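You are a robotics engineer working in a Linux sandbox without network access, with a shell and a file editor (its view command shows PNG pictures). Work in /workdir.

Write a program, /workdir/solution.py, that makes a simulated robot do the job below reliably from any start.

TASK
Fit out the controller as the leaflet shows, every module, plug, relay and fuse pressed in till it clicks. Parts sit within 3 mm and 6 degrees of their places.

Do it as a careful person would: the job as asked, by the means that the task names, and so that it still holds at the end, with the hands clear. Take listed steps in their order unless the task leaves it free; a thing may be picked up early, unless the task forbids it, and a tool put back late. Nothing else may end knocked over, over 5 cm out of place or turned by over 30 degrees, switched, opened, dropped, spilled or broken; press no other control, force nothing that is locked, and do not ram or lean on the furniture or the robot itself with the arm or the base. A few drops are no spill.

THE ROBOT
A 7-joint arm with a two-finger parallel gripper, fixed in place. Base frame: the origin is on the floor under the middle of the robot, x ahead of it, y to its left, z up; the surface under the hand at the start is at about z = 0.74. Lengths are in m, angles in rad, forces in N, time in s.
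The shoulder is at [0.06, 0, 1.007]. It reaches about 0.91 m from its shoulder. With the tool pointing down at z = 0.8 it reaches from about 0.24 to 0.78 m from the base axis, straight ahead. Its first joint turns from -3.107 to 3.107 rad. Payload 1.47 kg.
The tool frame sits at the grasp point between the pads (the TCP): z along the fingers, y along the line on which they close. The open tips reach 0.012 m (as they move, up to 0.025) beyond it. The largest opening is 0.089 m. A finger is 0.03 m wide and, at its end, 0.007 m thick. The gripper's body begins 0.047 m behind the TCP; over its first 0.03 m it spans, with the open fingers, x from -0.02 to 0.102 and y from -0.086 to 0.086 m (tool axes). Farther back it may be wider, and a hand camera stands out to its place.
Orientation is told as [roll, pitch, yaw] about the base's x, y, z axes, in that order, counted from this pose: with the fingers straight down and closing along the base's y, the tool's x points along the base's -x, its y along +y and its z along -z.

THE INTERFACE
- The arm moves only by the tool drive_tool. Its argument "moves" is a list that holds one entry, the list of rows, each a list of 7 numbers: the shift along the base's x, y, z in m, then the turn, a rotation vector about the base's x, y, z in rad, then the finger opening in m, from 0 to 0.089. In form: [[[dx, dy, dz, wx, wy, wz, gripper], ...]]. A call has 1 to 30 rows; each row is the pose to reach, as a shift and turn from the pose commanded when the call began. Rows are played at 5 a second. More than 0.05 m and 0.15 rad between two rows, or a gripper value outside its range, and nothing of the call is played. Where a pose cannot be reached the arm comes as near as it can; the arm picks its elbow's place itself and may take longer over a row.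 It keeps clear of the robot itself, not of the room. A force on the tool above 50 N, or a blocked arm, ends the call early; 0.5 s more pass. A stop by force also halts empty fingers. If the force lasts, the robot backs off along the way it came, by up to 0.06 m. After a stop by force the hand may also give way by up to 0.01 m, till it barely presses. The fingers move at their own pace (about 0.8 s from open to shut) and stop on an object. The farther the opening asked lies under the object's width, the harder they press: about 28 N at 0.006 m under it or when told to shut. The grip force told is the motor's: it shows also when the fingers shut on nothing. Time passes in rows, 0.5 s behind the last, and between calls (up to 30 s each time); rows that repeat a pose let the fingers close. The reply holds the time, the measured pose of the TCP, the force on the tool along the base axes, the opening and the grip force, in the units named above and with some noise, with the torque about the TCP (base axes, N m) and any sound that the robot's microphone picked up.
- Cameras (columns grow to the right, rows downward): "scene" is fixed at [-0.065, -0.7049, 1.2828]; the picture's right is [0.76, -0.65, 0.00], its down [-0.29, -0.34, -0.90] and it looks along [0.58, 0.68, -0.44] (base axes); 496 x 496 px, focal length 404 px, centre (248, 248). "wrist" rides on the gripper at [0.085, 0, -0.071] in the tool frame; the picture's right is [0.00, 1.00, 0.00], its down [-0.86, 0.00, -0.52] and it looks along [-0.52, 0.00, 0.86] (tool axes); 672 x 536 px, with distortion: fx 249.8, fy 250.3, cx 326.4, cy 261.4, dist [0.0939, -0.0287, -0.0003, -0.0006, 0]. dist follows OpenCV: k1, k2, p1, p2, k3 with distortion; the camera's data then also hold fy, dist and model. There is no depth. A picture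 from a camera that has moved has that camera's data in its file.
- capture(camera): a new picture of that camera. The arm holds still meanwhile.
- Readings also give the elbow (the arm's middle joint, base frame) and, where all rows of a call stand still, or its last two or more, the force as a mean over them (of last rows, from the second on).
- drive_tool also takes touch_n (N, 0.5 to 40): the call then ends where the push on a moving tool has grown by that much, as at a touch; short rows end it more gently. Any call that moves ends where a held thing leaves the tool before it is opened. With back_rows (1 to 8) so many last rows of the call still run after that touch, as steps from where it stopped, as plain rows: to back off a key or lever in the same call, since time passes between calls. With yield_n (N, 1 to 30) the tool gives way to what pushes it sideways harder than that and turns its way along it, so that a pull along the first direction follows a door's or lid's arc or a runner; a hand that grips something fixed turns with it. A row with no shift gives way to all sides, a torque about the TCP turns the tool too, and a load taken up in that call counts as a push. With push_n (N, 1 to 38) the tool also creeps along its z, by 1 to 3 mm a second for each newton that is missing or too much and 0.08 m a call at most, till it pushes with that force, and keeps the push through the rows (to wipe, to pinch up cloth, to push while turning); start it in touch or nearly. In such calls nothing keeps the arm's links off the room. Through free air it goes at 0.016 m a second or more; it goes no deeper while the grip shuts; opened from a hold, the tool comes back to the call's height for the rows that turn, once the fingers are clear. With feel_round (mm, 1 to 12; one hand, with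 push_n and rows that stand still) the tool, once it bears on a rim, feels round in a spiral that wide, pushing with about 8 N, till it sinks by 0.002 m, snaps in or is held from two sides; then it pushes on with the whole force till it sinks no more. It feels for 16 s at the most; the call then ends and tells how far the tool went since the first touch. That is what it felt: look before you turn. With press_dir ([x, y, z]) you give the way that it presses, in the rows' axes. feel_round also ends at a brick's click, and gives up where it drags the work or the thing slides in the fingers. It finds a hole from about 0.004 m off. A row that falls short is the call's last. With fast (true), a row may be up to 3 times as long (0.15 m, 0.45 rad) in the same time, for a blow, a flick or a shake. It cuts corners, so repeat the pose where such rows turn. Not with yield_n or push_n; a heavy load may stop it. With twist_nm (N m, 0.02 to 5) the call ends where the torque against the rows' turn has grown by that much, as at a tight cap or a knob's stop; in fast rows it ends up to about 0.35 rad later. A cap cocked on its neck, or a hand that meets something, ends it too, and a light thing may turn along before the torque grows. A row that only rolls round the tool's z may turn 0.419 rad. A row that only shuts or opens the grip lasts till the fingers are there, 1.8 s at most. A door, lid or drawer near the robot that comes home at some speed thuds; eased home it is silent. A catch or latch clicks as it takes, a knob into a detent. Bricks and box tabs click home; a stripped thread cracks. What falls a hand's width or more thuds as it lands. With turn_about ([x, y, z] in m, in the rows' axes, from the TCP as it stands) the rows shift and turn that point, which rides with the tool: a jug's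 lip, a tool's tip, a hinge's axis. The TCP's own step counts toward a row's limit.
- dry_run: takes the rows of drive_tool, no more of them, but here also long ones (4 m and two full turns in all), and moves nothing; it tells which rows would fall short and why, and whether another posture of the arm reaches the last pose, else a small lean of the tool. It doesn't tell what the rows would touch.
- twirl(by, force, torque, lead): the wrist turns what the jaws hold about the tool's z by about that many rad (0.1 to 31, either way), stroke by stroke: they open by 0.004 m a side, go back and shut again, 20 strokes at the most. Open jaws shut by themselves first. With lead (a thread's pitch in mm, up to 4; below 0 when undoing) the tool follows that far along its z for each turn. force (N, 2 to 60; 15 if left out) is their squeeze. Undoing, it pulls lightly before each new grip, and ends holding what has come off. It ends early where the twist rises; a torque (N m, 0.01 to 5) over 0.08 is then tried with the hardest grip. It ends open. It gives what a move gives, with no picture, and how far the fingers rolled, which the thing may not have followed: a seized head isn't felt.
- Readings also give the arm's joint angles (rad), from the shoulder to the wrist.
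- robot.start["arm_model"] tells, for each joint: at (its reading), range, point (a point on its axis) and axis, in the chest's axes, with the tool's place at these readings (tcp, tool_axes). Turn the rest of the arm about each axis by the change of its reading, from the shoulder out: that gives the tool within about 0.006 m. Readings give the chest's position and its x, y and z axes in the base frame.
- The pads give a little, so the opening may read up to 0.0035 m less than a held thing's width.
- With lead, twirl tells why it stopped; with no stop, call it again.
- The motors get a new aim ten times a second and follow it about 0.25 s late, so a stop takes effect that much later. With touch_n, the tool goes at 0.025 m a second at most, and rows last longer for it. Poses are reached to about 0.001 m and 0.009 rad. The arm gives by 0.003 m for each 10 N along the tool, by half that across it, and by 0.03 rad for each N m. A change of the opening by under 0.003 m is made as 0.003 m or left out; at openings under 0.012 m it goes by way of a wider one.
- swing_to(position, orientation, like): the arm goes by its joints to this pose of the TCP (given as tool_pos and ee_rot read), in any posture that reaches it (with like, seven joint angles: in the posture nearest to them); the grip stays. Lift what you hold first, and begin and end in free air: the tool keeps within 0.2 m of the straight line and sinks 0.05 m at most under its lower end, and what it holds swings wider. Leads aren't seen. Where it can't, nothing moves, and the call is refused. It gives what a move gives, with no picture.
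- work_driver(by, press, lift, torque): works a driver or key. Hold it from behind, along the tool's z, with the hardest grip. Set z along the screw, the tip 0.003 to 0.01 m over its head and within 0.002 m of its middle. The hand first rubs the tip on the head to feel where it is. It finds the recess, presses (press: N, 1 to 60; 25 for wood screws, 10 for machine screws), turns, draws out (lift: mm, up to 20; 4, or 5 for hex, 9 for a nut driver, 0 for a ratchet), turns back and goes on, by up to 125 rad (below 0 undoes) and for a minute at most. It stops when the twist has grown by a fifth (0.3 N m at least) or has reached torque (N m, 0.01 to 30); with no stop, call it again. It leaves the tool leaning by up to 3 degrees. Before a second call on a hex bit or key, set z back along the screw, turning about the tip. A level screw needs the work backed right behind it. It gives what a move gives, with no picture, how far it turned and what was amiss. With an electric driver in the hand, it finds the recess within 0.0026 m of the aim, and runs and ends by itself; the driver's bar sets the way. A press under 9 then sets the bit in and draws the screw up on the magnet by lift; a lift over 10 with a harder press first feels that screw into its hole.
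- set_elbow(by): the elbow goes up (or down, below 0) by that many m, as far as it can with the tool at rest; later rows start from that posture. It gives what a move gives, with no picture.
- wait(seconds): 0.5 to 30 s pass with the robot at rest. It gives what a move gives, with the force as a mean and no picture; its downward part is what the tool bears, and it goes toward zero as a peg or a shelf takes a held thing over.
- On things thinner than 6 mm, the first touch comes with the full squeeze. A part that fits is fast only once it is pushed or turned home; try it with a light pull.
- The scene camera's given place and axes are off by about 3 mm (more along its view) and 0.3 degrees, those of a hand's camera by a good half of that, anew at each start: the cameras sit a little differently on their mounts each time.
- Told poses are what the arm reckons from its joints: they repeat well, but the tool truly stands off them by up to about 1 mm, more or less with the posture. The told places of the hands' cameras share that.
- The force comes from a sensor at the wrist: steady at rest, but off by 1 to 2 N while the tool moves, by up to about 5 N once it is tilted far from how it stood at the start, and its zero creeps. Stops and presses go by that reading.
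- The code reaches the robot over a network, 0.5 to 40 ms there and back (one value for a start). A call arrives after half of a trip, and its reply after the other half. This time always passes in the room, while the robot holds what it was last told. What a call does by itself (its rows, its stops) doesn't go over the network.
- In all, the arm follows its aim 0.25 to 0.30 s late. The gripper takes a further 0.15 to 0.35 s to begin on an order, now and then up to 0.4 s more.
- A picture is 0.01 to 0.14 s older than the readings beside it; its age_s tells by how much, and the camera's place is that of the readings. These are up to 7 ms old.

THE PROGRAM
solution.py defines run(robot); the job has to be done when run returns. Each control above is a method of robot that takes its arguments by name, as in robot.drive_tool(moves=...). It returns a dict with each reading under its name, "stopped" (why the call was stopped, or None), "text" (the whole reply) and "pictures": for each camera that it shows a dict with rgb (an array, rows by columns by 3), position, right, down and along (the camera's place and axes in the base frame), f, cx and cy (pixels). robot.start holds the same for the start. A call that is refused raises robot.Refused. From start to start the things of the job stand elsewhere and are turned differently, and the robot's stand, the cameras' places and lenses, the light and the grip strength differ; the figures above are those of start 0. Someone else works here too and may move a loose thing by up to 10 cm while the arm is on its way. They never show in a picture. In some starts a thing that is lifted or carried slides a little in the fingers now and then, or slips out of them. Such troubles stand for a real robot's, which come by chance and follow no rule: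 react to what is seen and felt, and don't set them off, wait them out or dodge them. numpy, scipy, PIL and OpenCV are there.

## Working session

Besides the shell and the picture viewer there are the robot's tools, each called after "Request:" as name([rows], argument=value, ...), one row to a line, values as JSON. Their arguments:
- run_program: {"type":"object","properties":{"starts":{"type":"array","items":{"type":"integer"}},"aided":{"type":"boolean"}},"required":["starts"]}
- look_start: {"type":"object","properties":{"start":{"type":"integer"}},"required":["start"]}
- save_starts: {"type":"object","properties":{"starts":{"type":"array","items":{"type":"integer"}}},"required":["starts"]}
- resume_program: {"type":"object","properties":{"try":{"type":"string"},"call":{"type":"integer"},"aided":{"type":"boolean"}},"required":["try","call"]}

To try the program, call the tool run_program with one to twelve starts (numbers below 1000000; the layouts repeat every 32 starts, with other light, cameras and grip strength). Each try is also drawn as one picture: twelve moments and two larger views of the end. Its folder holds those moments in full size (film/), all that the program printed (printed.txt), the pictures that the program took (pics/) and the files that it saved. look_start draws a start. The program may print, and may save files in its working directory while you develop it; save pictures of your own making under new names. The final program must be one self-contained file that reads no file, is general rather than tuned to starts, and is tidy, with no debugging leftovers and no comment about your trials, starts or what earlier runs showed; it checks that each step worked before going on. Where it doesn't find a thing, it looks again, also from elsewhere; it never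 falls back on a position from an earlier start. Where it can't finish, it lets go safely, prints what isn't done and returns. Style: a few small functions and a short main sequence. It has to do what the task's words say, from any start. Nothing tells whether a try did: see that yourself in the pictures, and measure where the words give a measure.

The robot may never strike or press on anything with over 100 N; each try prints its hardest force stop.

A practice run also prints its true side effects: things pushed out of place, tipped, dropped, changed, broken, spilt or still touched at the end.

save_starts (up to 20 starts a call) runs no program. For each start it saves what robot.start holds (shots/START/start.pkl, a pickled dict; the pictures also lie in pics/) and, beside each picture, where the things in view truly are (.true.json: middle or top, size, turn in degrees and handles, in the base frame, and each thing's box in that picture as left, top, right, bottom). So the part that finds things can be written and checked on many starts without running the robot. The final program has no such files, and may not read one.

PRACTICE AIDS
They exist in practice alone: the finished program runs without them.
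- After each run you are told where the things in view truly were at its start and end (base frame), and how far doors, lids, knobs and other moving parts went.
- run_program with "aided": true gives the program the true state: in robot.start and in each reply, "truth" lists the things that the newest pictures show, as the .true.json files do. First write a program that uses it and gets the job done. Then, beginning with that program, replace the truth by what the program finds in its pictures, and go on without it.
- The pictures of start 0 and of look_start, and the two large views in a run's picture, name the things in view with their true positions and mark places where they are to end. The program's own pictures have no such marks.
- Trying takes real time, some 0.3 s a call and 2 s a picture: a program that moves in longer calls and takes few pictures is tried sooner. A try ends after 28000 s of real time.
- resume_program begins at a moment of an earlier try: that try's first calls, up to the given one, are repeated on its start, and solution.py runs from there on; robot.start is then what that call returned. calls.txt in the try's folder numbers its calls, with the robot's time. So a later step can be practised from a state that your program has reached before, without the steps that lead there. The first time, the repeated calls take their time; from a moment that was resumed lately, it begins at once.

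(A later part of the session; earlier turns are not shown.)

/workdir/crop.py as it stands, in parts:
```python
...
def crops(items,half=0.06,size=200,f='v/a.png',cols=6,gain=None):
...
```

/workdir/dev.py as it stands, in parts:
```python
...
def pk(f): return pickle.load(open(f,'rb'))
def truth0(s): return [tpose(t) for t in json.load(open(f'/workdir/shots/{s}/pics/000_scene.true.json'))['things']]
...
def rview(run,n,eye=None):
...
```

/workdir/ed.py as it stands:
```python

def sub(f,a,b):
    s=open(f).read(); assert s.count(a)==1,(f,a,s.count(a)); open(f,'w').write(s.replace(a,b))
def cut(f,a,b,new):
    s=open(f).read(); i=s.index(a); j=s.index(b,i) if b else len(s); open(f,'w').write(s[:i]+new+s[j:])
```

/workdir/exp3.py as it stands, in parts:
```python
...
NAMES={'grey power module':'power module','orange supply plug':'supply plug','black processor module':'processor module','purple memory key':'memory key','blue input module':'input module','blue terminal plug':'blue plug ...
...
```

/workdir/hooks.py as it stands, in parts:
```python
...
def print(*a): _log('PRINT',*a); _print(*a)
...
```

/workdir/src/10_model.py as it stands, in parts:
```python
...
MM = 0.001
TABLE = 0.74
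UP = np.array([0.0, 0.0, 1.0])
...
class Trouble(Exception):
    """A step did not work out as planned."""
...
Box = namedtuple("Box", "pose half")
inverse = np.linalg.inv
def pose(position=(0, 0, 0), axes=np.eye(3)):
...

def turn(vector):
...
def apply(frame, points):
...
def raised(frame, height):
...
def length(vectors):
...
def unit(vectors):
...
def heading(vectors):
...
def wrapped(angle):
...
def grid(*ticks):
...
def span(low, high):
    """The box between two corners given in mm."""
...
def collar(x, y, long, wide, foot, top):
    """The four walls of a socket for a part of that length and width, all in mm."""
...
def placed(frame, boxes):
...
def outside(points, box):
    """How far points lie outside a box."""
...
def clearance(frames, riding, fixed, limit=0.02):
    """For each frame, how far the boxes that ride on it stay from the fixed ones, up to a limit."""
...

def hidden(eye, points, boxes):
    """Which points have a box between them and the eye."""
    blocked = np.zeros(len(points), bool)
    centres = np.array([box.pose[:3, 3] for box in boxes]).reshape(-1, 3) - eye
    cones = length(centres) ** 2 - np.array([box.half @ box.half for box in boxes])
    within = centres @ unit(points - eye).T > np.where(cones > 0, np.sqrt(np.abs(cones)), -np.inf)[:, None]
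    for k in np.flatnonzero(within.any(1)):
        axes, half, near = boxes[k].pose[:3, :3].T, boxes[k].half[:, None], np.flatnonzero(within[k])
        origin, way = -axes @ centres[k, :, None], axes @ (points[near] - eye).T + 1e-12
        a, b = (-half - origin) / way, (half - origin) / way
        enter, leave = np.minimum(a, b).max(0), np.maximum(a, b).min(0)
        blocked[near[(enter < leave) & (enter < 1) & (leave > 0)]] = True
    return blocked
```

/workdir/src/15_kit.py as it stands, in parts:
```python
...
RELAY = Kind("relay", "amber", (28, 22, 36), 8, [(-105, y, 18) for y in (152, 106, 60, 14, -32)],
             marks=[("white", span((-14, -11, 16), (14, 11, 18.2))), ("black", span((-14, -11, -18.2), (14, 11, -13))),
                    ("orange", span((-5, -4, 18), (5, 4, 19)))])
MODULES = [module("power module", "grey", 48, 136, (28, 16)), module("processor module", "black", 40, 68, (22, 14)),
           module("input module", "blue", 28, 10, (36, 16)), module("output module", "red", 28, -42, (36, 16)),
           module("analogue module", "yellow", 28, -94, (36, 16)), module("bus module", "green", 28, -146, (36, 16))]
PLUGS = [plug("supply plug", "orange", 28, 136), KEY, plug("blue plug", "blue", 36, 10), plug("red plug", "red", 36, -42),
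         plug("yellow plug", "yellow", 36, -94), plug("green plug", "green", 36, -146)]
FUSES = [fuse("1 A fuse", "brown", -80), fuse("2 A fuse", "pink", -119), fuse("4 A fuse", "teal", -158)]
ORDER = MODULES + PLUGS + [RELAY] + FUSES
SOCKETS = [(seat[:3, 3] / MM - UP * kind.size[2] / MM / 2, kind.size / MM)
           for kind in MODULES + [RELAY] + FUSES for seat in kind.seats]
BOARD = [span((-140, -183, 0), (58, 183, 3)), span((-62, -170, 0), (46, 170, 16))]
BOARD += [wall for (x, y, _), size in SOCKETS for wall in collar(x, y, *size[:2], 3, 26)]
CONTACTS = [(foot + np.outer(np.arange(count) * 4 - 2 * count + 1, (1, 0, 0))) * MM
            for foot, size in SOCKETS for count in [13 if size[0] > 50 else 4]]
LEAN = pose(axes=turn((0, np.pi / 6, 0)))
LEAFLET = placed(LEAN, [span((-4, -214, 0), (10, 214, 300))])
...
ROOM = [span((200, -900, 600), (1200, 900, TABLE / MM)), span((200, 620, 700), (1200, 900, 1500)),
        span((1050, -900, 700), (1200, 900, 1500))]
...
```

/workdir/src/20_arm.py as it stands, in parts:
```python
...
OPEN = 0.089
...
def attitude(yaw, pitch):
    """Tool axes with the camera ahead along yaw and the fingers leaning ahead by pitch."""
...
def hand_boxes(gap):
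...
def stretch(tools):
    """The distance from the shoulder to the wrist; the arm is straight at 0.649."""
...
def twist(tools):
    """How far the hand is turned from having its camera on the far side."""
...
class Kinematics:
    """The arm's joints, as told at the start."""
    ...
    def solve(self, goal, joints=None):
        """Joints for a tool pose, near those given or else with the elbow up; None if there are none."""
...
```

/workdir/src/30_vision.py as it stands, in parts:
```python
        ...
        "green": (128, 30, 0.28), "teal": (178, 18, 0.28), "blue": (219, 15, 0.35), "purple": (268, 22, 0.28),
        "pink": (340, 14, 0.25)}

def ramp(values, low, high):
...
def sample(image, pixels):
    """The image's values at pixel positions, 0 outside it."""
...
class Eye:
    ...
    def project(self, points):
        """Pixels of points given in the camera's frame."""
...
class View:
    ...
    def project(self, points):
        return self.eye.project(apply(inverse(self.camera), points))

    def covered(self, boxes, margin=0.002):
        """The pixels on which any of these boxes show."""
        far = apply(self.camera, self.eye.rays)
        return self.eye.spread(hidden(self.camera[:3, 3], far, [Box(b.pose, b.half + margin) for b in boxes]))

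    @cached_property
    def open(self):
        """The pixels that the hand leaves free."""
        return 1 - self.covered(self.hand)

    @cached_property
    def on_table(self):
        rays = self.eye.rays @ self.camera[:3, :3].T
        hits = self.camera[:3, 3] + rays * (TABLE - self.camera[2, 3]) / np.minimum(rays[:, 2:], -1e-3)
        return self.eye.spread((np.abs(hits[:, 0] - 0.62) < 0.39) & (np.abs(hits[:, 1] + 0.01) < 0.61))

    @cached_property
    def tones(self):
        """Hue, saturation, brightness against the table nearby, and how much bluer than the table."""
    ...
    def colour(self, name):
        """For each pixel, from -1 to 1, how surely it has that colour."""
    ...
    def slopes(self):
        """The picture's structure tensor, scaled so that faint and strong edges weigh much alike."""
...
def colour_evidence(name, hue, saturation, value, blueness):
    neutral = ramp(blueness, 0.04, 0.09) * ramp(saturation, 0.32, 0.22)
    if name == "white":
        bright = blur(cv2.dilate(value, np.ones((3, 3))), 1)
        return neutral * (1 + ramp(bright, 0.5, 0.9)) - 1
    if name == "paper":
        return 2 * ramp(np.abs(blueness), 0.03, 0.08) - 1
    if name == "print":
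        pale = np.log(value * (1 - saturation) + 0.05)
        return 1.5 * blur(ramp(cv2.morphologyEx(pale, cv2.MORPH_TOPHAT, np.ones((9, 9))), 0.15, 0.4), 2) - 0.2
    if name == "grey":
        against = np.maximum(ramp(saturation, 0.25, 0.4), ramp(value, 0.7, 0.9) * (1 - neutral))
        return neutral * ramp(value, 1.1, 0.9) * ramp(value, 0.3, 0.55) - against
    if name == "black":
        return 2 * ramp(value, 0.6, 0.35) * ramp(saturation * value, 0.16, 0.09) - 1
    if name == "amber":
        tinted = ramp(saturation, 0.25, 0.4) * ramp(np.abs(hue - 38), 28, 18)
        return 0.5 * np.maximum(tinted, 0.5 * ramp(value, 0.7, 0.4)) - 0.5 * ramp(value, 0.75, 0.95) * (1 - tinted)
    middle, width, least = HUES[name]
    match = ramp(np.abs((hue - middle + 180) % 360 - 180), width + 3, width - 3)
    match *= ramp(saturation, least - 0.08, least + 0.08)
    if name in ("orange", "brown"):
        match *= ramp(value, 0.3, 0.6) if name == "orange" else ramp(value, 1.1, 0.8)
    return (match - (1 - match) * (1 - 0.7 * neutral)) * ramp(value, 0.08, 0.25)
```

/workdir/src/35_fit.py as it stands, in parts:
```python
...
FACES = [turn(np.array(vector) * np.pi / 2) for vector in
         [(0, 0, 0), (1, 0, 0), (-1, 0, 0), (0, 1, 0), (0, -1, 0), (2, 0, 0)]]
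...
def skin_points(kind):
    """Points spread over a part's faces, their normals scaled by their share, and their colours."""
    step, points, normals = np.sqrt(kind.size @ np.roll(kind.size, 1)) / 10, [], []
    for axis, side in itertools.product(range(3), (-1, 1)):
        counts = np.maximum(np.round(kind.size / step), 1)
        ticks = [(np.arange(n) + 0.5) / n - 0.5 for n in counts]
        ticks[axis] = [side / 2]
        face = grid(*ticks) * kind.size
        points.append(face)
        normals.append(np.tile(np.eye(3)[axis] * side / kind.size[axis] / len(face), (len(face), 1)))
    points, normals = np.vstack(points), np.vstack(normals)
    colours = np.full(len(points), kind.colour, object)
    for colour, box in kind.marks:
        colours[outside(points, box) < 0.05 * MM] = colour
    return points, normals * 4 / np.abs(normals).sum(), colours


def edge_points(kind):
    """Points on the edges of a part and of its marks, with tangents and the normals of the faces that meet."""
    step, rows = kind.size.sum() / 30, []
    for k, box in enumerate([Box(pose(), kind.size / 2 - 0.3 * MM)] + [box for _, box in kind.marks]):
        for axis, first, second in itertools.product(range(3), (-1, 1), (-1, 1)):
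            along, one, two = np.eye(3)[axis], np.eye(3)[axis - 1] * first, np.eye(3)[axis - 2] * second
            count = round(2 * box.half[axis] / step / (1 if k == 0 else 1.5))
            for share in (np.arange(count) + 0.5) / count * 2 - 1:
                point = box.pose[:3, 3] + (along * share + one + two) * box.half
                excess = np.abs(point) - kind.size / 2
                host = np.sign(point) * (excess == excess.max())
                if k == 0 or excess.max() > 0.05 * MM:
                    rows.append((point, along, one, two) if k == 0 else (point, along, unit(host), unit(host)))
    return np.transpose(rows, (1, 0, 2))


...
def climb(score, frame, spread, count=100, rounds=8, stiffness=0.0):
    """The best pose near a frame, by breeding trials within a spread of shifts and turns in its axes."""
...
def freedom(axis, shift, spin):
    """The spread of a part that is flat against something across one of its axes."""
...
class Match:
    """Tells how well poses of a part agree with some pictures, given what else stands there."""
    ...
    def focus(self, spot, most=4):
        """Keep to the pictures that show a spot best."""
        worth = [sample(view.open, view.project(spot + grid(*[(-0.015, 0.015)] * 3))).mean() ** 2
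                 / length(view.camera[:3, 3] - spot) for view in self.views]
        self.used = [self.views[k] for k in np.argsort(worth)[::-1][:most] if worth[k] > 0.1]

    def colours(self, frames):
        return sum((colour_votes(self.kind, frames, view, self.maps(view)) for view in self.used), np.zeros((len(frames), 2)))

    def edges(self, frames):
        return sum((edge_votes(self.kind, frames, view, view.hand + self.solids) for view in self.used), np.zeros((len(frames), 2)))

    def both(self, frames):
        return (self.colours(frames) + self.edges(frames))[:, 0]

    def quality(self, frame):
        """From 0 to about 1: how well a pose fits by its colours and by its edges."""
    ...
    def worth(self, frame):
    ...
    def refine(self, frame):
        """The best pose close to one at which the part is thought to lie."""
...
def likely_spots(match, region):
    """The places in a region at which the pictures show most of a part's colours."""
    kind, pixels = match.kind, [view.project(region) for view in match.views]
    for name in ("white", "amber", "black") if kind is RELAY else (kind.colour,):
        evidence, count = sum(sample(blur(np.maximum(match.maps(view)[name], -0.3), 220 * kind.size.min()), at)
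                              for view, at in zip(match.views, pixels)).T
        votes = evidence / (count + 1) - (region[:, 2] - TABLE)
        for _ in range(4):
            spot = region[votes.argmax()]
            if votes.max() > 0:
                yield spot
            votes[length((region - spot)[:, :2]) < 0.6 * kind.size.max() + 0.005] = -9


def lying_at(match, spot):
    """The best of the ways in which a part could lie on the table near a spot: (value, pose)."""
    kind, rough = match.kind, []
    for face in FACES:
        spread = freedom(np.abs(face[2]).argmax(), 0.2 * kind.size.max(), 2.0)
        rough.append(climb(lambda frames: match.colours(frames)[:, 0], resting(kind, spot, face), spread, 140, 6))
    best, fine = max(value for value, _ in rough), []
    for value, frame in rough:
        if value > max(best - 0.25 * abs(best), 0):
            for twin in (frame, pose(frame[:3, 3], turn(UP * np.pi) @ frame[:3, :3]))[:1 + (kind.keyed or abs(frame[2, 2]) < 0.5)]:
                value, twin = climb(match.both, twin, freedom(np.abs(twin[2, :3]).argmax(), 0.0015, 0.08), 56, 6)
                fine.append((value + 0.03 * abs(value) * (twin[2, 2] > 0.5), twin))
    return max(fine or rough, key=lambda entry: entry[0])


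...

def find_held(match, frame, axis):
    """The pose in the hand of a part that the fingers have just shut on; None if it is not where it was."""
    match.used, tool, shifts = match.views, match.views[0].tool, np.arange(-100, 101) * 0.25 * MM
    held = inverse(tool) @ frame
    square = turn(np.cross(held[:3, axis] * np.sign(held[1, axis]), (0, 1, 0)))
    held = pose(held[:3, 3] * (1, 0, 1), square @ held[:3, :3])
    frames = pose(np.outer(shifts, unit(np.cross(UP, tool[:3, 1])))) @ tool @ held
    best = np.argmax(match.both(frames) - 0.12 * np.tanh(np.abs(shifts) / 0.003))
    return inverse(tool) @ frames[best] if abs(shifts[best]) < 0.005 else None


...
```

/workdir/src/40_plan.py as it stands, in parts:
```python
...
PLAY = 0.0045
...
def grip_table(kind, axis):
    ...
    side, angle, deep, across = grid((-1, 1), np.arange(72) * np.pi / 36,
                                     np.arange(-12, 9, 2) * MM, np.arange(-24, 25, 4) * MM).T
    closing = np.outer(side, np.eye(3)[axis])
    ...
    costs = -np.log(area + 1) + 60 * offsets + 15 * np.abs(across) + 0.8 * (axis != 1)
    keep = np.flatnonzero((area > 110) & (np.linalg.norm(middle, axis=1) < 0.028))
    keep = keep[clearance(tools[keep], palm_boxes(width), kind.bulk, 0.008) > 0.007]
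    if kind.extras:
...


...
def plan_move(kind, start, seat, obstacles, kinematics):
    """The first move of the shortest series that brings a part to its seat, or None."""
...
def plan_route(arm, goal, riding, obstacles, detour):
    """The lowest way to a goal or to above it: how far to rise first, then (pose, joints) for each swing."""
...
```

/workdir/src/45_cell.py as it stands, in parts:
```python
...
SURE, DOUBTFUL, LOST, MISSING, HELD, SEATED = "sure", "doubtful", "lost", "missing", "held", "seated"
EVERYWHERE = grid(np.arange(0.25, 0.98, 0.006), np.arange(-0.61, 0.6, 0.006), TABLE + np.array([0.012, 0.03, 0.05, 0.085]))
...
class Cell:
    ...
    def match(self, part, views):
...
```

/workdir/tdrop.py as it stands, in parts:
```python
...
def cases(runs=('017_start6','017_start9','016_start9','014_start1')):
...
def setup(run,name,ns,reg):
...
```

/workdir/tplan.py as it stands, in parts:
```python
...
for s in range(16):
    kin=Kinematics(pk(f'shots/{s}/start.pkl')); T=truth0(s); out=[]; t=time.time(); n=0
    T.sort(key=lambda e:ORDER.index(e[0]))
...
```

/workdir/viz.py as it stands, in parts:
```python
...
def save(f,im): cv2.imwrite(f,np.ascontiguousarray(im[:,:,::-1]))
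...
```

View /workdir/v/a.png

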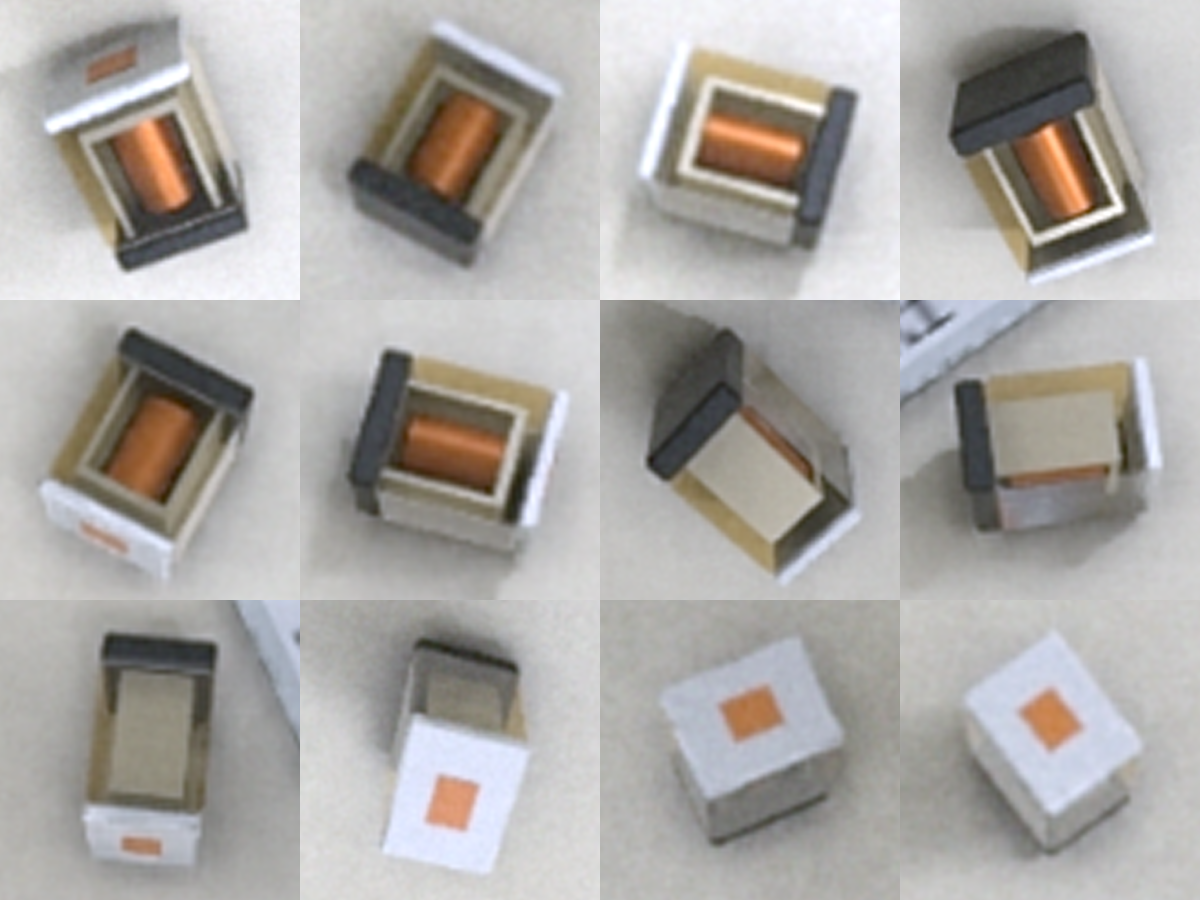

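```bash
cd /workdir && python3 - <<'EOF'
from ed import *
cut('src/10_model.py','def hidden(eye',None,'''def first_hits(eye, points, boxes):
    """For each point, the share of the way from the eye to it that is free of boxes."""
    shares = np.ones(len(points))
    centres = np.array([box.pose[:3, 3] for box in boxes]).reshape(-1, 3) - eye
    cones = length(centres) ** 2 - np.array([box.half @ box.half for box in boxes])
    within = centres @ unit(points - eye).T > np.where(cones > 0, np.sqrt(np.abs(cones)), -np.inf)[:, None]
    for k in np.flatnonzero(within.any(1)):
        axes, half, near = boxes[k].pose[:3, :3].T, boxes[k].half[:, None], np.flatnonzero(within[k])
        origin, way = -axes @ centres[k, :, None], axes @ (points[near] - eye).T + 1e-12
        a, b = (-half - origin) / way, (half - origin) / way
        enter, leave = np.minimum(a, b).max(0), np.maximum(a, b).min(0)
        shares[near] = np.minimum(shares[near], np.where((enter < leave) & (leave > 0), enter, 1))
    return shares


def hidden(eye, points, boxes):
    return first_hits(eye, points, boxes) < 1


''')
sub('src/15_kit.py','''    @cached_property
    def outline(self):''','''    @cached_property
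    def hull(self):
        return np.vstack([hull_points(box) for box in self.bulk])

    @cached_property
    def outline(self):''')
sub('src/15_kit.py','''("orange", span((-5, -4, 18), (5, 4, 19)))])''','''("orange", span((-5, -4, 18), (5, 4, 19))), ("coil", span((-4, -11, -10), (4, 11, 8)))])''')
sub('src/15_kit.py','''BOARD += [wall for (x, y, _), size in SOCKETS for wall in collar(x, y, *size[:2], 3, 26)]
''','''BOARD += [wall for (x, y, _), size in SOCKETS for wall in collar(x, y, *size[:2], 3, 26)]
BOARD += [span(foot - size * (0.5, 0.5, 0), foot * (1, 1, 0) + size * (0.5, 0.5, 0)) for foot, size in SOCKETS[6:]]
''')
sub('src/35_fit.py','''        colours[outside(points, box) < 0.05 * MM] = colour
''','''        colours[outside(points, box) < 0.05 * MM] = colour
    points[colours == "coil", 1] *= 0.35
''')
sub('src/35_fit.py','''def edge_points(kind):''','''def hull_points(box):
    """Points that lie 1 mm under a box's faces."""
    ticks = grid(*[np.linspace(-1, 1, int(half / 0.002) + 1) for half in box.half])
    return apply(box.pose, ticks[np.abs(ticks).max(1) == 1] * (box.half - MM))


def edge_points(kind):''')
sub('src/30_vision.py','''"pink": (340, 14, 0.25)}''','''"pink": (340, 14, 0.25), "coil": (18, 11, 0.4)}''')
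sub('src/30_vision.py','''    if name in ("orange", "brown"):''','''    if name == "coil":
        return 2.5 * match * ramp(value, 0.12, 0.3) - 0.3
    if name in ("orange", "brown"):''')
sub('src/35_fit.py','''        self.used = [self.views[k] for k in np.argsort(worth)[::-1][:most] if worth[k] > 0.1]
''','''        self.used = [self.views[k] for k in np.argsort(worth)[::-1][:most] if worth[k] > 0.1]
        self.corner, ticks = np.r_[spot[:2] - 0.1, TABLE], np.arange(200) * MM
        ground = self.corner + grid(ticks, ticks, [0])
        self.relief = np.float32(10 - 10 * first_hits(ground.mean(0) + UP * 10, ground, self.solids)).reshape(200, 200).T

    def drop(self, frames):
        """Poses near the spot in focus, moved up or down until the part rests on what is under it."""
        points = apply(frames, self.kind.hull) - self.corner
        return raised(frames, MM - (points[..., 2] - sample(self.relief, points[..., :2] / MM)).min(-1)[..., None])
''')
cut('src/35_fit.py','def lying_at(','def find_held(','''def settled_at(match, spot, tilt):
    """The best of the ways in which a part could rest near a spot, flat or with some tilt: (value, pose)."""
    kind, effort, rough, fine = match.kind, 2 if tilt else 1, [], []

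    def search(votes, frame, shift, spin, tilt, count):
        upward = np.abs(frame[2, :3]).argmax()
        spread = freedom(upward, shift, spin) + np.r_[0, 0, 0, 1 - np.eye(3)[upward]] * tilt
        value, frame = climb(lambda frames: votes(match.drop(frames)), frame, spread, count * effort, 7 * effort)
        return value, match.drop(frame)

    for face in FACES:
        rough.append(search(lambda frames: match.colours(frames)[:, 0], pose(spot, face), 0.2 * kind.size.max(), 2.0, tilt, 126))
    rough.sort(key=lambda entry: -entry[0])
    for value, frame in rough[:4]:
        if value >= rough[0][0] - 0.25 * abs(rough[0][0]):
            for half in np.eye(4, 3) * np.pi if tilt else (0 * UP, frame[2, :3] * np.pi):
                value, twin = search(match.both, frame @ pose(axes=turn(half)), 0.0015, 0.08, tilt / 5, 56)
                fine.append((value + 0.03 * abs(value) * (twin[2, 2] > 0.5), twin))
    return max(fine, key=lambda entry: entry[0])


def find_part(match, region, guess=None):
    """How well and at what pose the pictures best show a part in a region."""
    found = [(0, None, None)]
    for spot in likely_spots(match, region):
        match.focus(spot)
        frame = settled_at(match, spot, 0)[1]
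        found.append((match.worth(frame), frame, spot))
        if found[-1][0] > 0.48 and clearance(frame[None], match.kind.bulk, match.solids)[0] > 0.003:
            return found[-1][:2]
    for _, _, spot in sorted(found[1:], key=lambda entry: -entry[0])[:2]:
        match.focus(spot)
        frame = match.refine(settled_at(match, spot, 0.5)[1])
        found.append((match.worth(frame) - 0.03, frame, spot))
    if guess is not None:
        match.focus(guess[:3, 3])
        frame = match.refine(guess)
        found.append((match.worth(frame) - 0.03, frame, None))
    return max(found, key=lambda entry: entry[0])[:2]


''')
sub('src/35_fit.py','''("white", "amber", "black") if''','''("white", "coil", "amber", "black") if''')
EOF
cat > teval.py <<'EOF'
from crop import *
from multiprocessing import Pool
C=cases()
HARD=[22,23,31,33,34,36,37,41,48,51,52,54,56,57,60,64,66,69,71,95,96,100,101,103,104,105,107,118,130,134,135,137,139,141]
def one(i):
    m,region,t=setup(*C[i][:4]); t0=time.time(); q,P=find_part(m,region); dt=time.time()-t0
    s=f'{i} {C[i][1]} was {C[i][4]} now {q:.2f} {dt:.0f}s'
    if P is not None:
        c=(P@np.r_[0.0015*m.kind.keyed,0,0.0035*m.kind.keyed,1])[:3]; m.focus(P[:3,3])
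        ts=[t for t in m.views[-1].r['truth'] if NAMES.get(t['name'])==m.kind.name]
        s+=f' q{m.quality(P)} z{P[2,3]*1000-740:.0f} tilt{np.degrees(np.arccos(np.clip(P[2,2],-1,1))):.0f}'
        if ts: t=min(ts,key=lambda t:length(c-t['centre'])); e=length(c-t['centre'])*1000; s+=f"/{t['tilt']} err {e:.1f}"+(' <<<<' if e>4 else '')
        else: s+=f' at {P[:3,3]*1000}'
    print(s,flush=True); return i,P
if __name__=='__main__':
    ids=list(map(int,sys.argv[1:])) or HARD
    with Pool(2) as p: R=dict(p.map(one,ids,1))
    pickle.dump(R,open('v/eval.pkl','wb'))
EOF
OMP_NUM_THREADS=1 OPENBLAS_NUM_THREADS=1 python3 teval.py | sort -n
```

```text
22 processor module was 0.22 now 0.17 7s q[0.14 0.2 ] z54 tilt0/76 err 37.7 <<<<
23 processor module was 0.19 now 0.27 9s q[0.12 0.21] z24 tilt86/76 err 33.1 <<<<
31 output module was 0.49 now 0.90 8s q[0.92 0.88] z40 tilt90/90 err 4.1 <<<<
33 output module was 0.47 now 0.63 7s q[0.6  0.67] z54 tilt0/0 err 1.4
34 output module was 0.4 now 0.53 7s q[0.46 0.62] z54 tilt0/0 err 1.4
36 output module was 0.51 now 0.51 7s q[0.47 0.61] z53 tilt31/31 err 2.0
37 analogue module was 0.88 now 0.96 7s q[0.96 1.02] z18 tilt96/95 err 1.5
41 analogue module was 0.48 now 0.93 8s q[0.93 0.93] z40 tilt90/90 err 1.6
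48 relay was 0.38 now 0.42 9s q[0.34 0.59] z11 tilt84/0 err 48.5 <<<<
51 relay was 0.27 now 0.21 9s q[0.26 0.23] z52 tilt102/1 err 226.5 <<<<
52 relay was 0.27 now 0.33 10s q[0.26 0.49] z25 tilt84/90 err 3.1
54 relay was 0.46 now 0.47 14s q[0.36 0.62] z14 tilt90/90 err 0.6
56 relay was 0.42 now 0.43 7s q[0.28 0.66] z14 tilt90/90 err 0.7
57 relay was 0.48 now 0.51 2s q[0.47 0.56] z11 tilt90/90 err 1.4
60 relay was 0.3 now 0.36 12s q[0.24 0.52] z24 tilt92/90 err 3.0
64 1 A fuse was 0.57 now 0.62 5s q[0.7  0.55] z33 tilt90 at [ 536.57 -153.35  773.07]
66 1 A fuse was 0.65 now 0.70 5s q[0.86 0.57] z33 tilt90 at [ 536.44 -153.42  773.07]
69 2 A fuse was 0.54 now 0.56 4s q[0.65 0.54] z18 tilt19 at [490.55  42.8  757.76]
71 4 A fuse was 0.51 now 0.77 5s q[0.9  0.72] z19 tilt81 at [ 572.48 -152.27  759.49]
95 supply plug was 0.5 now 0.55 4s q[0.55 0.55] z17 tilt90/90 err 2.2
96 supply plug was 0.57 now 0.63 5s q[0.63 0.7 ] z19 tilt86/90 err 1.8
100 memory key was 0.47 now 0.73 6s q[0.85 0.62] z29 tilt90/90 err 0.2
101 memory key was 0.43 now 0.73 5s q[0.89 0.6 ] z29 tilt90/90 err 0.3
103 red plug was 0.5 now 0.70 5s q[0.88 0.61] z28 tilt50/50 err 0.4
104 red plug was 0.5 now 0.73 5s q[0.89 0.65] z29 tilt50/50 err 0.7
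105 red plug was 0.49 now 0.71 5s q[0.9  0.61] z29 tilt50/51 err 0.7
107 red plug was 0.81 now 0.81 5s q[0.91 0.78] z37 tilt103/102 err 1.9
118 green plug was 0.68 now 0.68 1s q[0.61 0.77] z8 tilt90/90 err 0.9
130 relay was 0.31 now 0.37 10s q[0.31 0.43] z37 tilt90/90 err 2.4
134 relay was 0.35 now 0.40 10s q[0.3  0.62] z10 tilt82/90 err 1.0
135 relay was 0.41 now 0.45 6s q[0.34 0.6 ] z11 tilt90/90 err 0.3
137 relay was 0.31 now 0.46 11s q[0.34 0.7 ] z36 tilt85/90 err 0.8
139 relay was 0.36 now 0.36 14s q[0.27 0.48] z37 tilt90/90 err 1.6
141 relay was 0.37 now 0.42 7s q[0.32 0.64] z39 tilt83/90 err 2.0
```

```bash
cd /workdir && python3 - <<'EOF'
from crop import *
C=cases(); m,region,t=setup(*C[22][:4]); m2,_,_=setup(*C[23][:4]); m2.focus(np.array(t['centre']),3)
ims=[]
for mm,v in [(m,v) for v in m.views]+[(m2,v) for v in m2.used[:1]]:
    u=v.project(np.array([t['centre']]))[0].astype(int); sl=np.s_[max(0,u[1]-100):max(0,u[1]-100)+200,max(0,u[0]-100):max(0,u[0]-100)+200]
    a=(np.clip(v.image/v.eye.table*0.7,0,1)**0.7*255)[sl]; e=v.colour('black')[sl]; w=v.colour('white')[sl]; s=np.sqrt(v.slopes[...,0]+v.slopes[...,2])[sl]
    ims.append(np.vstack([a,np.dstack([np.maximum(-e,0),np.maximum(e,0),np.maximum(w,0)])*255,np.dstack([s]*3)*255]).clip(0,255).astype(np.uint8))
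viz.save('v/a.png',cv2.resize(np.hstack(ims),None,fx=1.5,fy=1.5,interpolation=cv2.INTER_NEAREST))
EOF
```

```text
(no output)
```

View /workdir/v/a.png

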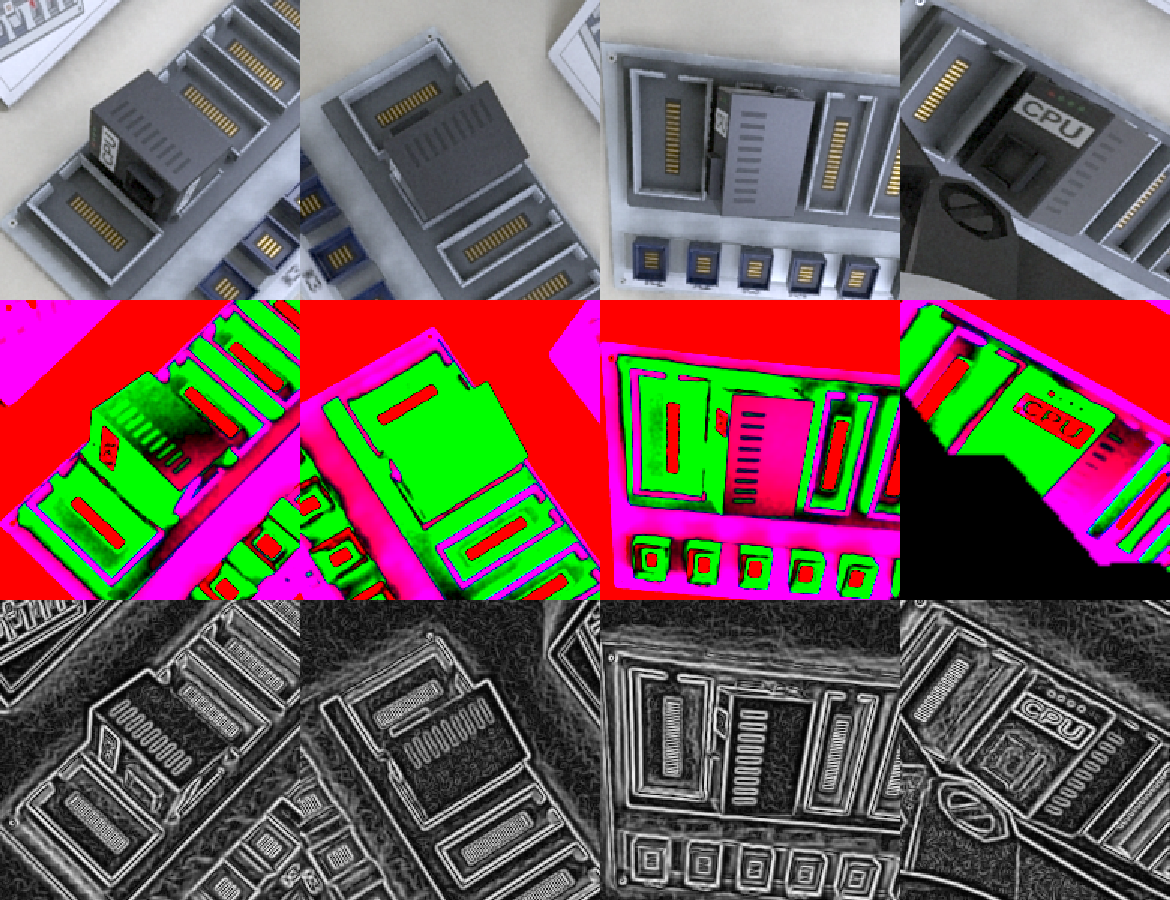

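```bash
cd /workdir && python3 - <<'EOF'
from ed import *
sub('src/30_vision.py','''        return 2 * ramp(value, 0.6, 0.35) * ramp(saturation * value, 0.16, 0.09) - 1
''','''        dark = ramp(value, 0.6, 0.35) * ramp(saturation * value, 0.16, 0.09)
        return np.maximum(2 * dark, 1.4 * neutral * ramp(value, 0.95, 0.75)) - 1
''')
EOF
export OMP_NUM_THREADS=1 OPENBLAS_NUM_THREADS=1; python3 teval.py 22 23 24 25 52 130| sort -n; python3 - <<'EOF'
from crop import *
C=cases(); m,region,t=setup(*C[22][:4]); c=np.array(t['centre'])
print([ (s*1000).round() for s in likely_spots(m,region)], c)
m.focus(c)
for k in range(2):
    t0=time.time(); v,P=settled_at(m,c,0.5); P=m.refine(P); print(v,P[:3,3]*1000,P[2,:3],m.quality(P),m.colours(P[None]),m.edges(P[None]),time.time()-t0)
crops([(v,c,[(placed(P,m.kind.bulk),(255,0,255))]) for v in m.used],0.07,400,cols=3)
EOF
```

```text
22 processor module was 0.22 now 0.48 8s q[0.38 0.69] z43 tilt74/76 err 0.9
23 processor module was 0.19 now 0.27 10s q[0.22 0.2 ] z46 tilt90/76 err 68.6 <<<<
24 processor module was 0.22 now 0.22 12s q[0.03 0.07] z54 tilt0/76 err 219.0 <<<<
25 processor module was 0.23 now 0.24 11s q[0.35 0.17] z46 tilt90/76 err 25.2 <<<<
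52 relay was 0.27 now 0.34 10s q[0.28 0.49] z23 tilt92/90 err 2.3
130 relay was 0.31 now 0.37 10s q[0.32 0.43] z37 tilt90/90 err 2.5
[array([640.,  50., 752.]), array([676.,  92., 752.]), array([604.,  92., 752.]), array([ 610., -148.,  752.])] [0.65 0.06 0.78]
3.5397262388397026 [643.9   50.83 782.55] [-0.01 -0.96  0.27] [0.38 0.69] [[1.07 2.75]] [[2.49 3.49]] 2.742901086807251
2.947754010979491 [643.29  50.7  783.81] [-0.03 -0.97  0.25] [0.37 0.66] [[1.06 2.74]] [[2.36 3.48]] 2.7754406929016113
```

```bash
cd /workdir && cat > tfalse.py <<'EOF'
from crop import *
from multiprocessing import Pool
def job(a):
    run,ns,after,name=a
    V=[rview(run,ns[0])]; V+=[rview(run,n,V[0].eye) for n in ns[1:]]; r=rec(run,after); kind=KIND[name]
    solids=[b for p in r['parts'] if p[1] is not None and p[2] in (SURE,DOUBTFUL,SEATED) for b in placed(p[1],KIND[p[0]].bulk)]
    m=Match(kind,V,solids,placed(r['board'],BOARD),[Box(*b) for b in r['leaflet']])
    q,P=find_part(m,EVERYWHERE)
    return f'{name[:9]} {q:.2f}'+('' if q<0.25 else f' {(P[:3,3]*1000).round()}')
if __name__=='__main__':
    for run in ('015_start6','015_start9','014_start1'):
        with Pool(2) as p: print(run,' | '.join(p.map(job,[(run,list(range(9,19)),19,k.name) for k in MODULES[:3]+PLUGS[:2]+[PLUGS[4],RELAY]+FUSES],1)),flush=True)
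EOF
export OMP_NUM_THREADS=1 OPENBLAS_NUM_THREADS=1; time python3 tfalse.py
```

```text
015_start6 power mod 0.19 | processor 0.23 | input mod 0.16 | supply pl 0.00 | memory ke 0.00 | yellow pl 0.13 | relay 0.25 [ 671. -209.  761.] | 1 A fuse 0.01 | 2 A fuse 0.00 | 4 A fuse 0.00
015_start9 power mod 0.20 | processor 0.24 | input mod 0.15 | supply pl 0.00 | memory ke 0.00 | yellow pl 0.23 | relay 0.33 [ 976. -280.  756.] | 1 A fuse 0.00 | 2 A fuse 0.00 | 4 A fuse 0.00
014_start1 power mod 0.20 | processor 0.24 | input mod 0.17 | supply pl 0.00 | memory ke 0.00 | yellow pl 0.26 [641. -77. 779.] | relay 0.23 | 1 A fuse 0.00 | 2 A fuse 0.00 | 4 A fuse 0.00
real	1m37.619s
user	2m52.908s
sys	0m3.470s
```

```bash
cd /workdir && python3 - <<'EOF'
from ed import *
sub('src/40_plan.py','''np.arange(-12, 9, 2) * MM, np.arange(-24, 25, 4) * MM).T''','''np.r_[-32:-15:4, -14:9:2] * MM, np.arange(-24, 25, 4) * MM).T''')
sub('src/40_plan.py','''    keep = np.flatnonzero((area > 110) & (np.linalg.norm(middle, axis=1) < 0.028))
''','''    keep = np.flatnonzero((area > 3 * kind.size.max() / MM) & (length(middle) < 0.028))
''')
EOF
cat > tsim.py <<'EOF'
from dev import *
from multiprocessing import Pool
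import types
board=pose((0.6445,-0.02,TABLE)); leaf=placed(pose((0.80,-0.02,TABLE)),LEAFLET)
def scene(seed):
    R=np.random.default_rng(seed); s=int(R.integers(16)); kin=Kinematics(pk(f'shots/{s}/start.pkl')); T=truth0(s); T.sort(key=lambda e:ORDER.index(e[0]))
    i=int(R.integers(len(T))); n=0; seats=[]
    for k,P in T: seats.append(board@k.seats[n if k is RELAY else 0]); n+=k is RELAY
    k,P=T[i]; seat=seats[i]; others=[(k2,seats[j] if j<i else Q) for j,(k2,Q) in enumerate(T) if j!=i]
    if i>=12 and R.random()<0.6: k=FUSES[int(R.integers(3))]; seat=board@k.seats[0]
    solids=placed(board,BOARD)+leaf+[b for k2,Q in others for b in placed(Q,k2.bulk)]
    m=Match(k,[],solids); m.focus(P[:3,3])
    while True:
        p=P[:3,3]+(seat-P)[:3,3]*(0 if seed%2 else R.uniform(0.5,1))+R.normal(size=3)*0.03
        m.focus(p); F=pose(p,turn(UP*R.uniform(0,6.3))@FACES[int(R.integers(6))])
        for sp in (1,0.5): F=m.drop(climb(lambda fr:-m.drop(fr)[:,2,3],F,np.r_[[0.003]*3,[0.15]*3]*sp,140,12,0.0002)[1])
        if abs(F[2,:3]).max()>0.995:
            ax=abs(F[2,:3]).argmax(); F=m.drop(pose(F[:3,3],turn(np.cross(F[:3,ax]*np.sign(F[2,ax]),UP))@F[:3,:3]))
        on=clearance(F[None],k.bulk,leaf+[b for k2,Q in others if length(Q[:2,3]-board[:2,3])>0.22 for b in placed(Q,k2.bulk)])[0]
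        if on>0.001 and clearance(F[None],k.bulk,solids)[0]>-0.002: return kin,k,F,seat,ROOM+solids,others
def route(arm,goal,riding,obs):
    for _ in range(8):
        rise,sw=plan_route(arm,goal,riding,obs,0)
        if rise is None or not np.any(rise): arm.tool,arm.joints=sw[-1]; return
        arm.tool=raised(arm.tool,rise+0.003) if np.ndim(rise)==0 else rise; arm.joints=arm.kinematics.solve(arm.tool,arm.joints)
        if arm.joints is None: raise Trouble('rise unsolved')
    raise Trouble('loops')
def one(seed):
    kin,k,F,seat,obs,others=scene(seed); t=time.time(); F0=F
    arm=types.SimpleNamespace(kinematics=kin,tool=pose((0.5,0,1),attitude(0,0))); arm.joints=kin.solve(arm.tool); res='LOOP'; n=0
    for n in range(1,6):
        m=plan_move(k,F,seat,obs,kin)
        if m is None: res='NOPLAN'; break
        w=k.size[m.axis]; hand=hand_boxes(min(OPEN,w+2*PLAY)); stage='hover'
        try:
            route(arm,raised(F@m.grip,0.07),hand,obs); arm.tool=F@m.grip; arm.joints=kin.solve(arm.tool,arm.joints); stage='carry'
            if arm.joints is None: raise Trouble('ik')
            route(arm,raised(m.goal,0.012)@m.grip,hand_boxes(w)+placed(inverse(m.grip),k.bulk),obs); stage='leave'
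            arm.tool=raised(m.goal@m.grip,0.055); arm.joints=kin.solve(arm.tool,arm.joints)
            if arm.joints is None: raise Trouble('ik')
            route(arm,pose((0.5,0,1),attitude(0,0)),hand,obs+placed(m.goal,k.bulk))
        except Trouble as e: res=f'{stage}:{e}'; break
        if m.goal is seat: res='ok'; break
        F=m.goal
    q=(inverse(board)@F0)[:3,3]*1000
    if res!='ok' or time.time()-t>15: print(seed,k.name,res,n,f'{time.time()-t:.0f}s',q.round().tolist(),F0[2,:3].round(2).tolist(),f'r{length(F0[:2,3]):.2f}',flush=True)
    return res,n,seed%2
if __name__=='__main__':
    from collections import Counter
    ids=range(int(sys.argv[2]),int(sys.argv[3])) if sys.argv[1]=='r' else list(map(int,sys.argv[1:]))
    for k in ORDER: k.grips
    with Pool(2) as p: print(Counter(p.map(one,ids,1)))
EOF
export OMP_NUM_THREADS=1 OPENBLAS_NUM_THREADS=1; time python3 tsim.py r 0 120
```

```text
2 analogue module hover:there is no clear way 2 2s [-10.0, -145.0, 51.0] [-0.19, -0.0, -0.98] r0.66
4 4 A fuse carry:there is no clear way 1 0s [-208.0, -231.0, 14.0] [-0.0, 0.0, -1.0] r0.50
7 yellow plug carry:there is no clear way 2 1s [-43.0, -299.0, 8.0] [0.0, 1.0, 0.0] r0.68
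15 green plug carry:there is no clear way 1 6s [-39.0, 190.0, 15.0] [0.06, -0.13, -0.99] r0.63
14 1 A fuse ok 3 15s [-130.0, -52.0, 17.0] [1.0, 0.0, 0.0] r0.52
26 memory key carry:there is no clear way 2 2s [2.0, 227.0, 13.0] [-0.0, -0.0, -1.0] r0.68
28 relay carry:there is no clear way 2 9s [-139.0, 74.0, 14.0] [0.0, 1.0, -0.0] r0.51
39 blue plug hover:there is no clear way 2 4s [-64.0, 297.0, 8.0] [-0.0, -1.0, 0.0] r0.64
36 input module NOPLAN 1 35s [-28.0, 29.0, 66.0] [-0.99, 0.13, -0.07] r0.62
49 bus module NOPLAN 1 1s [184.0, 250.0, 14.0] [0.0, -1.0, 0.0] r0.86
52 red plug NOPLAN 1 30s [-10.0, -119.0, 29.0] [0.0, 0.0, -1.0] r0.65
55 relay leave:ik 1 1s [-143.0, -186.0, 16.0] [-0.99, 0.13, -0.04] r0.54
57 yellow plug carry:ik 1 1s [-42.0, -268.0, 18.0] [-1.0, -0.0, 0.0] r0.67
48 supply plug NOPLAN 1 44s [-10.0, 100.0, 32.0] [-1.0, -0.0, 0.0] r0.64
65 power module leave:ik 2 2s [47.0, 443.0, 42.0] [-1.0, 0.0, -0.0] r0.81
66 relay carry:there is no clear way 2 1s [-167.0, 153.0, 18.0] [-0.0, 0.0, -1.0] r0.50
62 red plug NOPLAN 1 37s [-59.0, -71.0, 25.0] [0.29, 0.94, -0.18] r0.59
72 2 A fuse carry:there is no clear way 1 0s [-158.0, -196.0, 7.0] [-0.0, 1.0, -0.0] r0.53
75 output module NOPLAN 1 1s [40.0, -418.0, 14.0] [0.0, -1.0, 0.0] r0.81
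79 4 A fuse carry:there is no clear way 1 0s [-255.0, 317.0, 14.0] [-0.0, -0.0, -1.0] r0.49
68 memory key NOPLAN 1 67s [-4.0, 100.0, 39.0] [-0.0, 0.0, 1.0] r0.65
85 power module NOPLAN 1 1s [46.0, 427.0, 42.0] [-1.0, -0.0, -0.0] r0.80
84 green plug NOPLAN 1 39s [-79.0, -93.0, 16.0] [0.0, 0.0, -1.0] r0.58
101 1 A fuse ok 3 17s [-23.0, -220.0, 14.0] [1.0, 0.0, 0.0] r0.67
Counter({('ok', 2, 1): 24, ('ok', 2, 0): 23, ('ok', 3, 1): 18, ('ok', 3, 0): 14, ('ok', 1, 0): 11, ('ok', 1, 1): 8, ('NOPLAN', 1, 0): 6, ('carry:there is no clear way', 2, 0): 3, ('NOPLAN', 1, 1): 3, ('carry:there is no clear way', 1, 0): 2, ('carry:there is no clear way', 1, 1): 2, ('hover:there is no clear way', 2, 0): 1, ('carry:there is no clear way', 2, 1): 1, ('hover:there is no clear way', 2, 1): 1, ('leave:ik', 1, 1): 1, ('carry:ik', 1, 1): 1, ('leave:ik', 2, 1): 1})
real	4m40.509s
user	8m35.665s
sys	0m3.353s
```

```bash
cd /workdir && cat > tsim2.py <<'EOF'
import tsim
from tsim import *
_pr=plan_route
def pr(arm,goal,riding,obs,d):
    try: return _pr(arm,goal,riding,obs,d)
    except Trouble:
        kin=arm.kinematics; H=np.array([0, 0.02, 0.04, 0.06, 0.085, 0.11, 0.15, 0.2])
        for nm,fr,like in (('from',arm.tool,arm.joints),('to',goal,None)):
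            ps=pose(np.outer(H,UP))@fr; js=[kin.solve(p,like) for p in ps]
            print('  ',nm,(fr[:3,3]*1000).round(),f'lean {np.degrees(np.arccos(-fr[2,2])):.0f} tw {twist(fr):.1f} leandir {np.degrees(wrapped(heading(fr[:3,2])-heading(fr[:3,3]))):.0f}','cl',(clearance(ps,riding,obs)*1000).round(),'ik',[int(j is not None) for j in js],'str',stretch(ps)[[0,3,7]].round(3),next((j for j in js if j is not None),None), 'nominal',kin.solve(fr))
        raise
tsim.plan_route=pr
for s in map(int,sys.argv[1:]): one(s)
EOF
export OMP_NUM_THREADS=1 OPENBLAS_NUM_THREADS=1; time python3 tsim2.py 2 4 7 15 26 28 39 66 72 79
```

```text
   from [ 617. -150.  812.] lean 55 tw 0.7 leandir -30 cl [-0. 20. 20. 20. 20. 20. 20. 20.] ik [1, 1, 1, 1, 1, 1, 1, 1] str [0.36 0.35 0.37] [-0.1   0.41 -0.06  2.17 -2.09  0.55  2.56] nominal [-0.07  0.41 -0.1   2.17 -2.09  0.54  2.57]
   to [384. 425. 796.] lean 35 tw 0.1 leandir 180 cl [11. 11. 11. 11. 11. 11. 11. 11.] ik [1, 1, 1, 1, 1, 1, 1, 0] str [0.61 0.62 0.66] [0.9  0.98 0.   1.06 0.04 1.71 0.06] nominal [0.9  0.98 0.   1.06 0.04 1.71 0.06]
2 analogue module carry:there is no clear way 1 1s [-16.0, -142.0, 66.0] [1.0, -0.0, -0.0] r0.65
   from [ 366. -472.  768.] lean 60 tw -2.0 leandir 92 cl [ 0. 20. 20. 20. 20. 20. 20. 20.] ik [1, 1, 1, 1, 1, 1, 1, 1] str [0.56 0.56 0.56] [-1.38  0.97  0.07  1.4   0.85  1.46 -2.43] nominal [-1.39  0.97  0.08  1.4   0.84  1.45 -2.43]
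   to [365. 453. 784.] lean 30 tw -1.2 leandir -92 cl [9. 9. 9. 9. 9. 9. 9. 9.] ik [1, 1, 1, 1, 1, 1, 1, 1] str [0.5  0.5  0.54] [ 1.19  0.62 -0.04  1.76 -0.57  1.01 -0.91] nominal [ 1.19  0.62 -0.04  1.76 -0.57  1.01 -0.91]
7 yellow plug carry:there is no clear way 2 2s [-43.0, -299.0, 8.0] [0.0, 1.0, 0.0] r0.68
   from [616. 178. 780.] lean 29 tw -0.1 leandir -158 cl [-0.  8. 12. 17. 19. 20. 20. 20.] ik [1, 1, 1, 1, 1, 0, 0, 0] str [0.63 0.64 0.67] [ 0.38  1.11 -0.01  0.85 -0.13  1.67 -0.01] nominal [ 0.38  1.11 -0.01  0.85 -0.13  1.67 -0.01]
   to [ 355. -373.  782.] lean 65 tw -1.1 leandir 31 cl [12. 20. 20. 20. 20. 20. 20. 20.] ik [1, 1, 1, 1, 1, 1, 1, 1] str [0.29 0.27 0.26] [-1.23  0.37  0.02  2.49  2.06  0.98 -2.87] nominal [-1.23  0.37  0.02  2.49  2.06  0.98 -2.87]
15 green plug carry:there is no clear way 1 6s [-40.0, 190.0, 15.0] [0.06, -0.13, -0.99] r0.63
real	0m36.119s
user	0m34.481s
sys	0m1.655s
```

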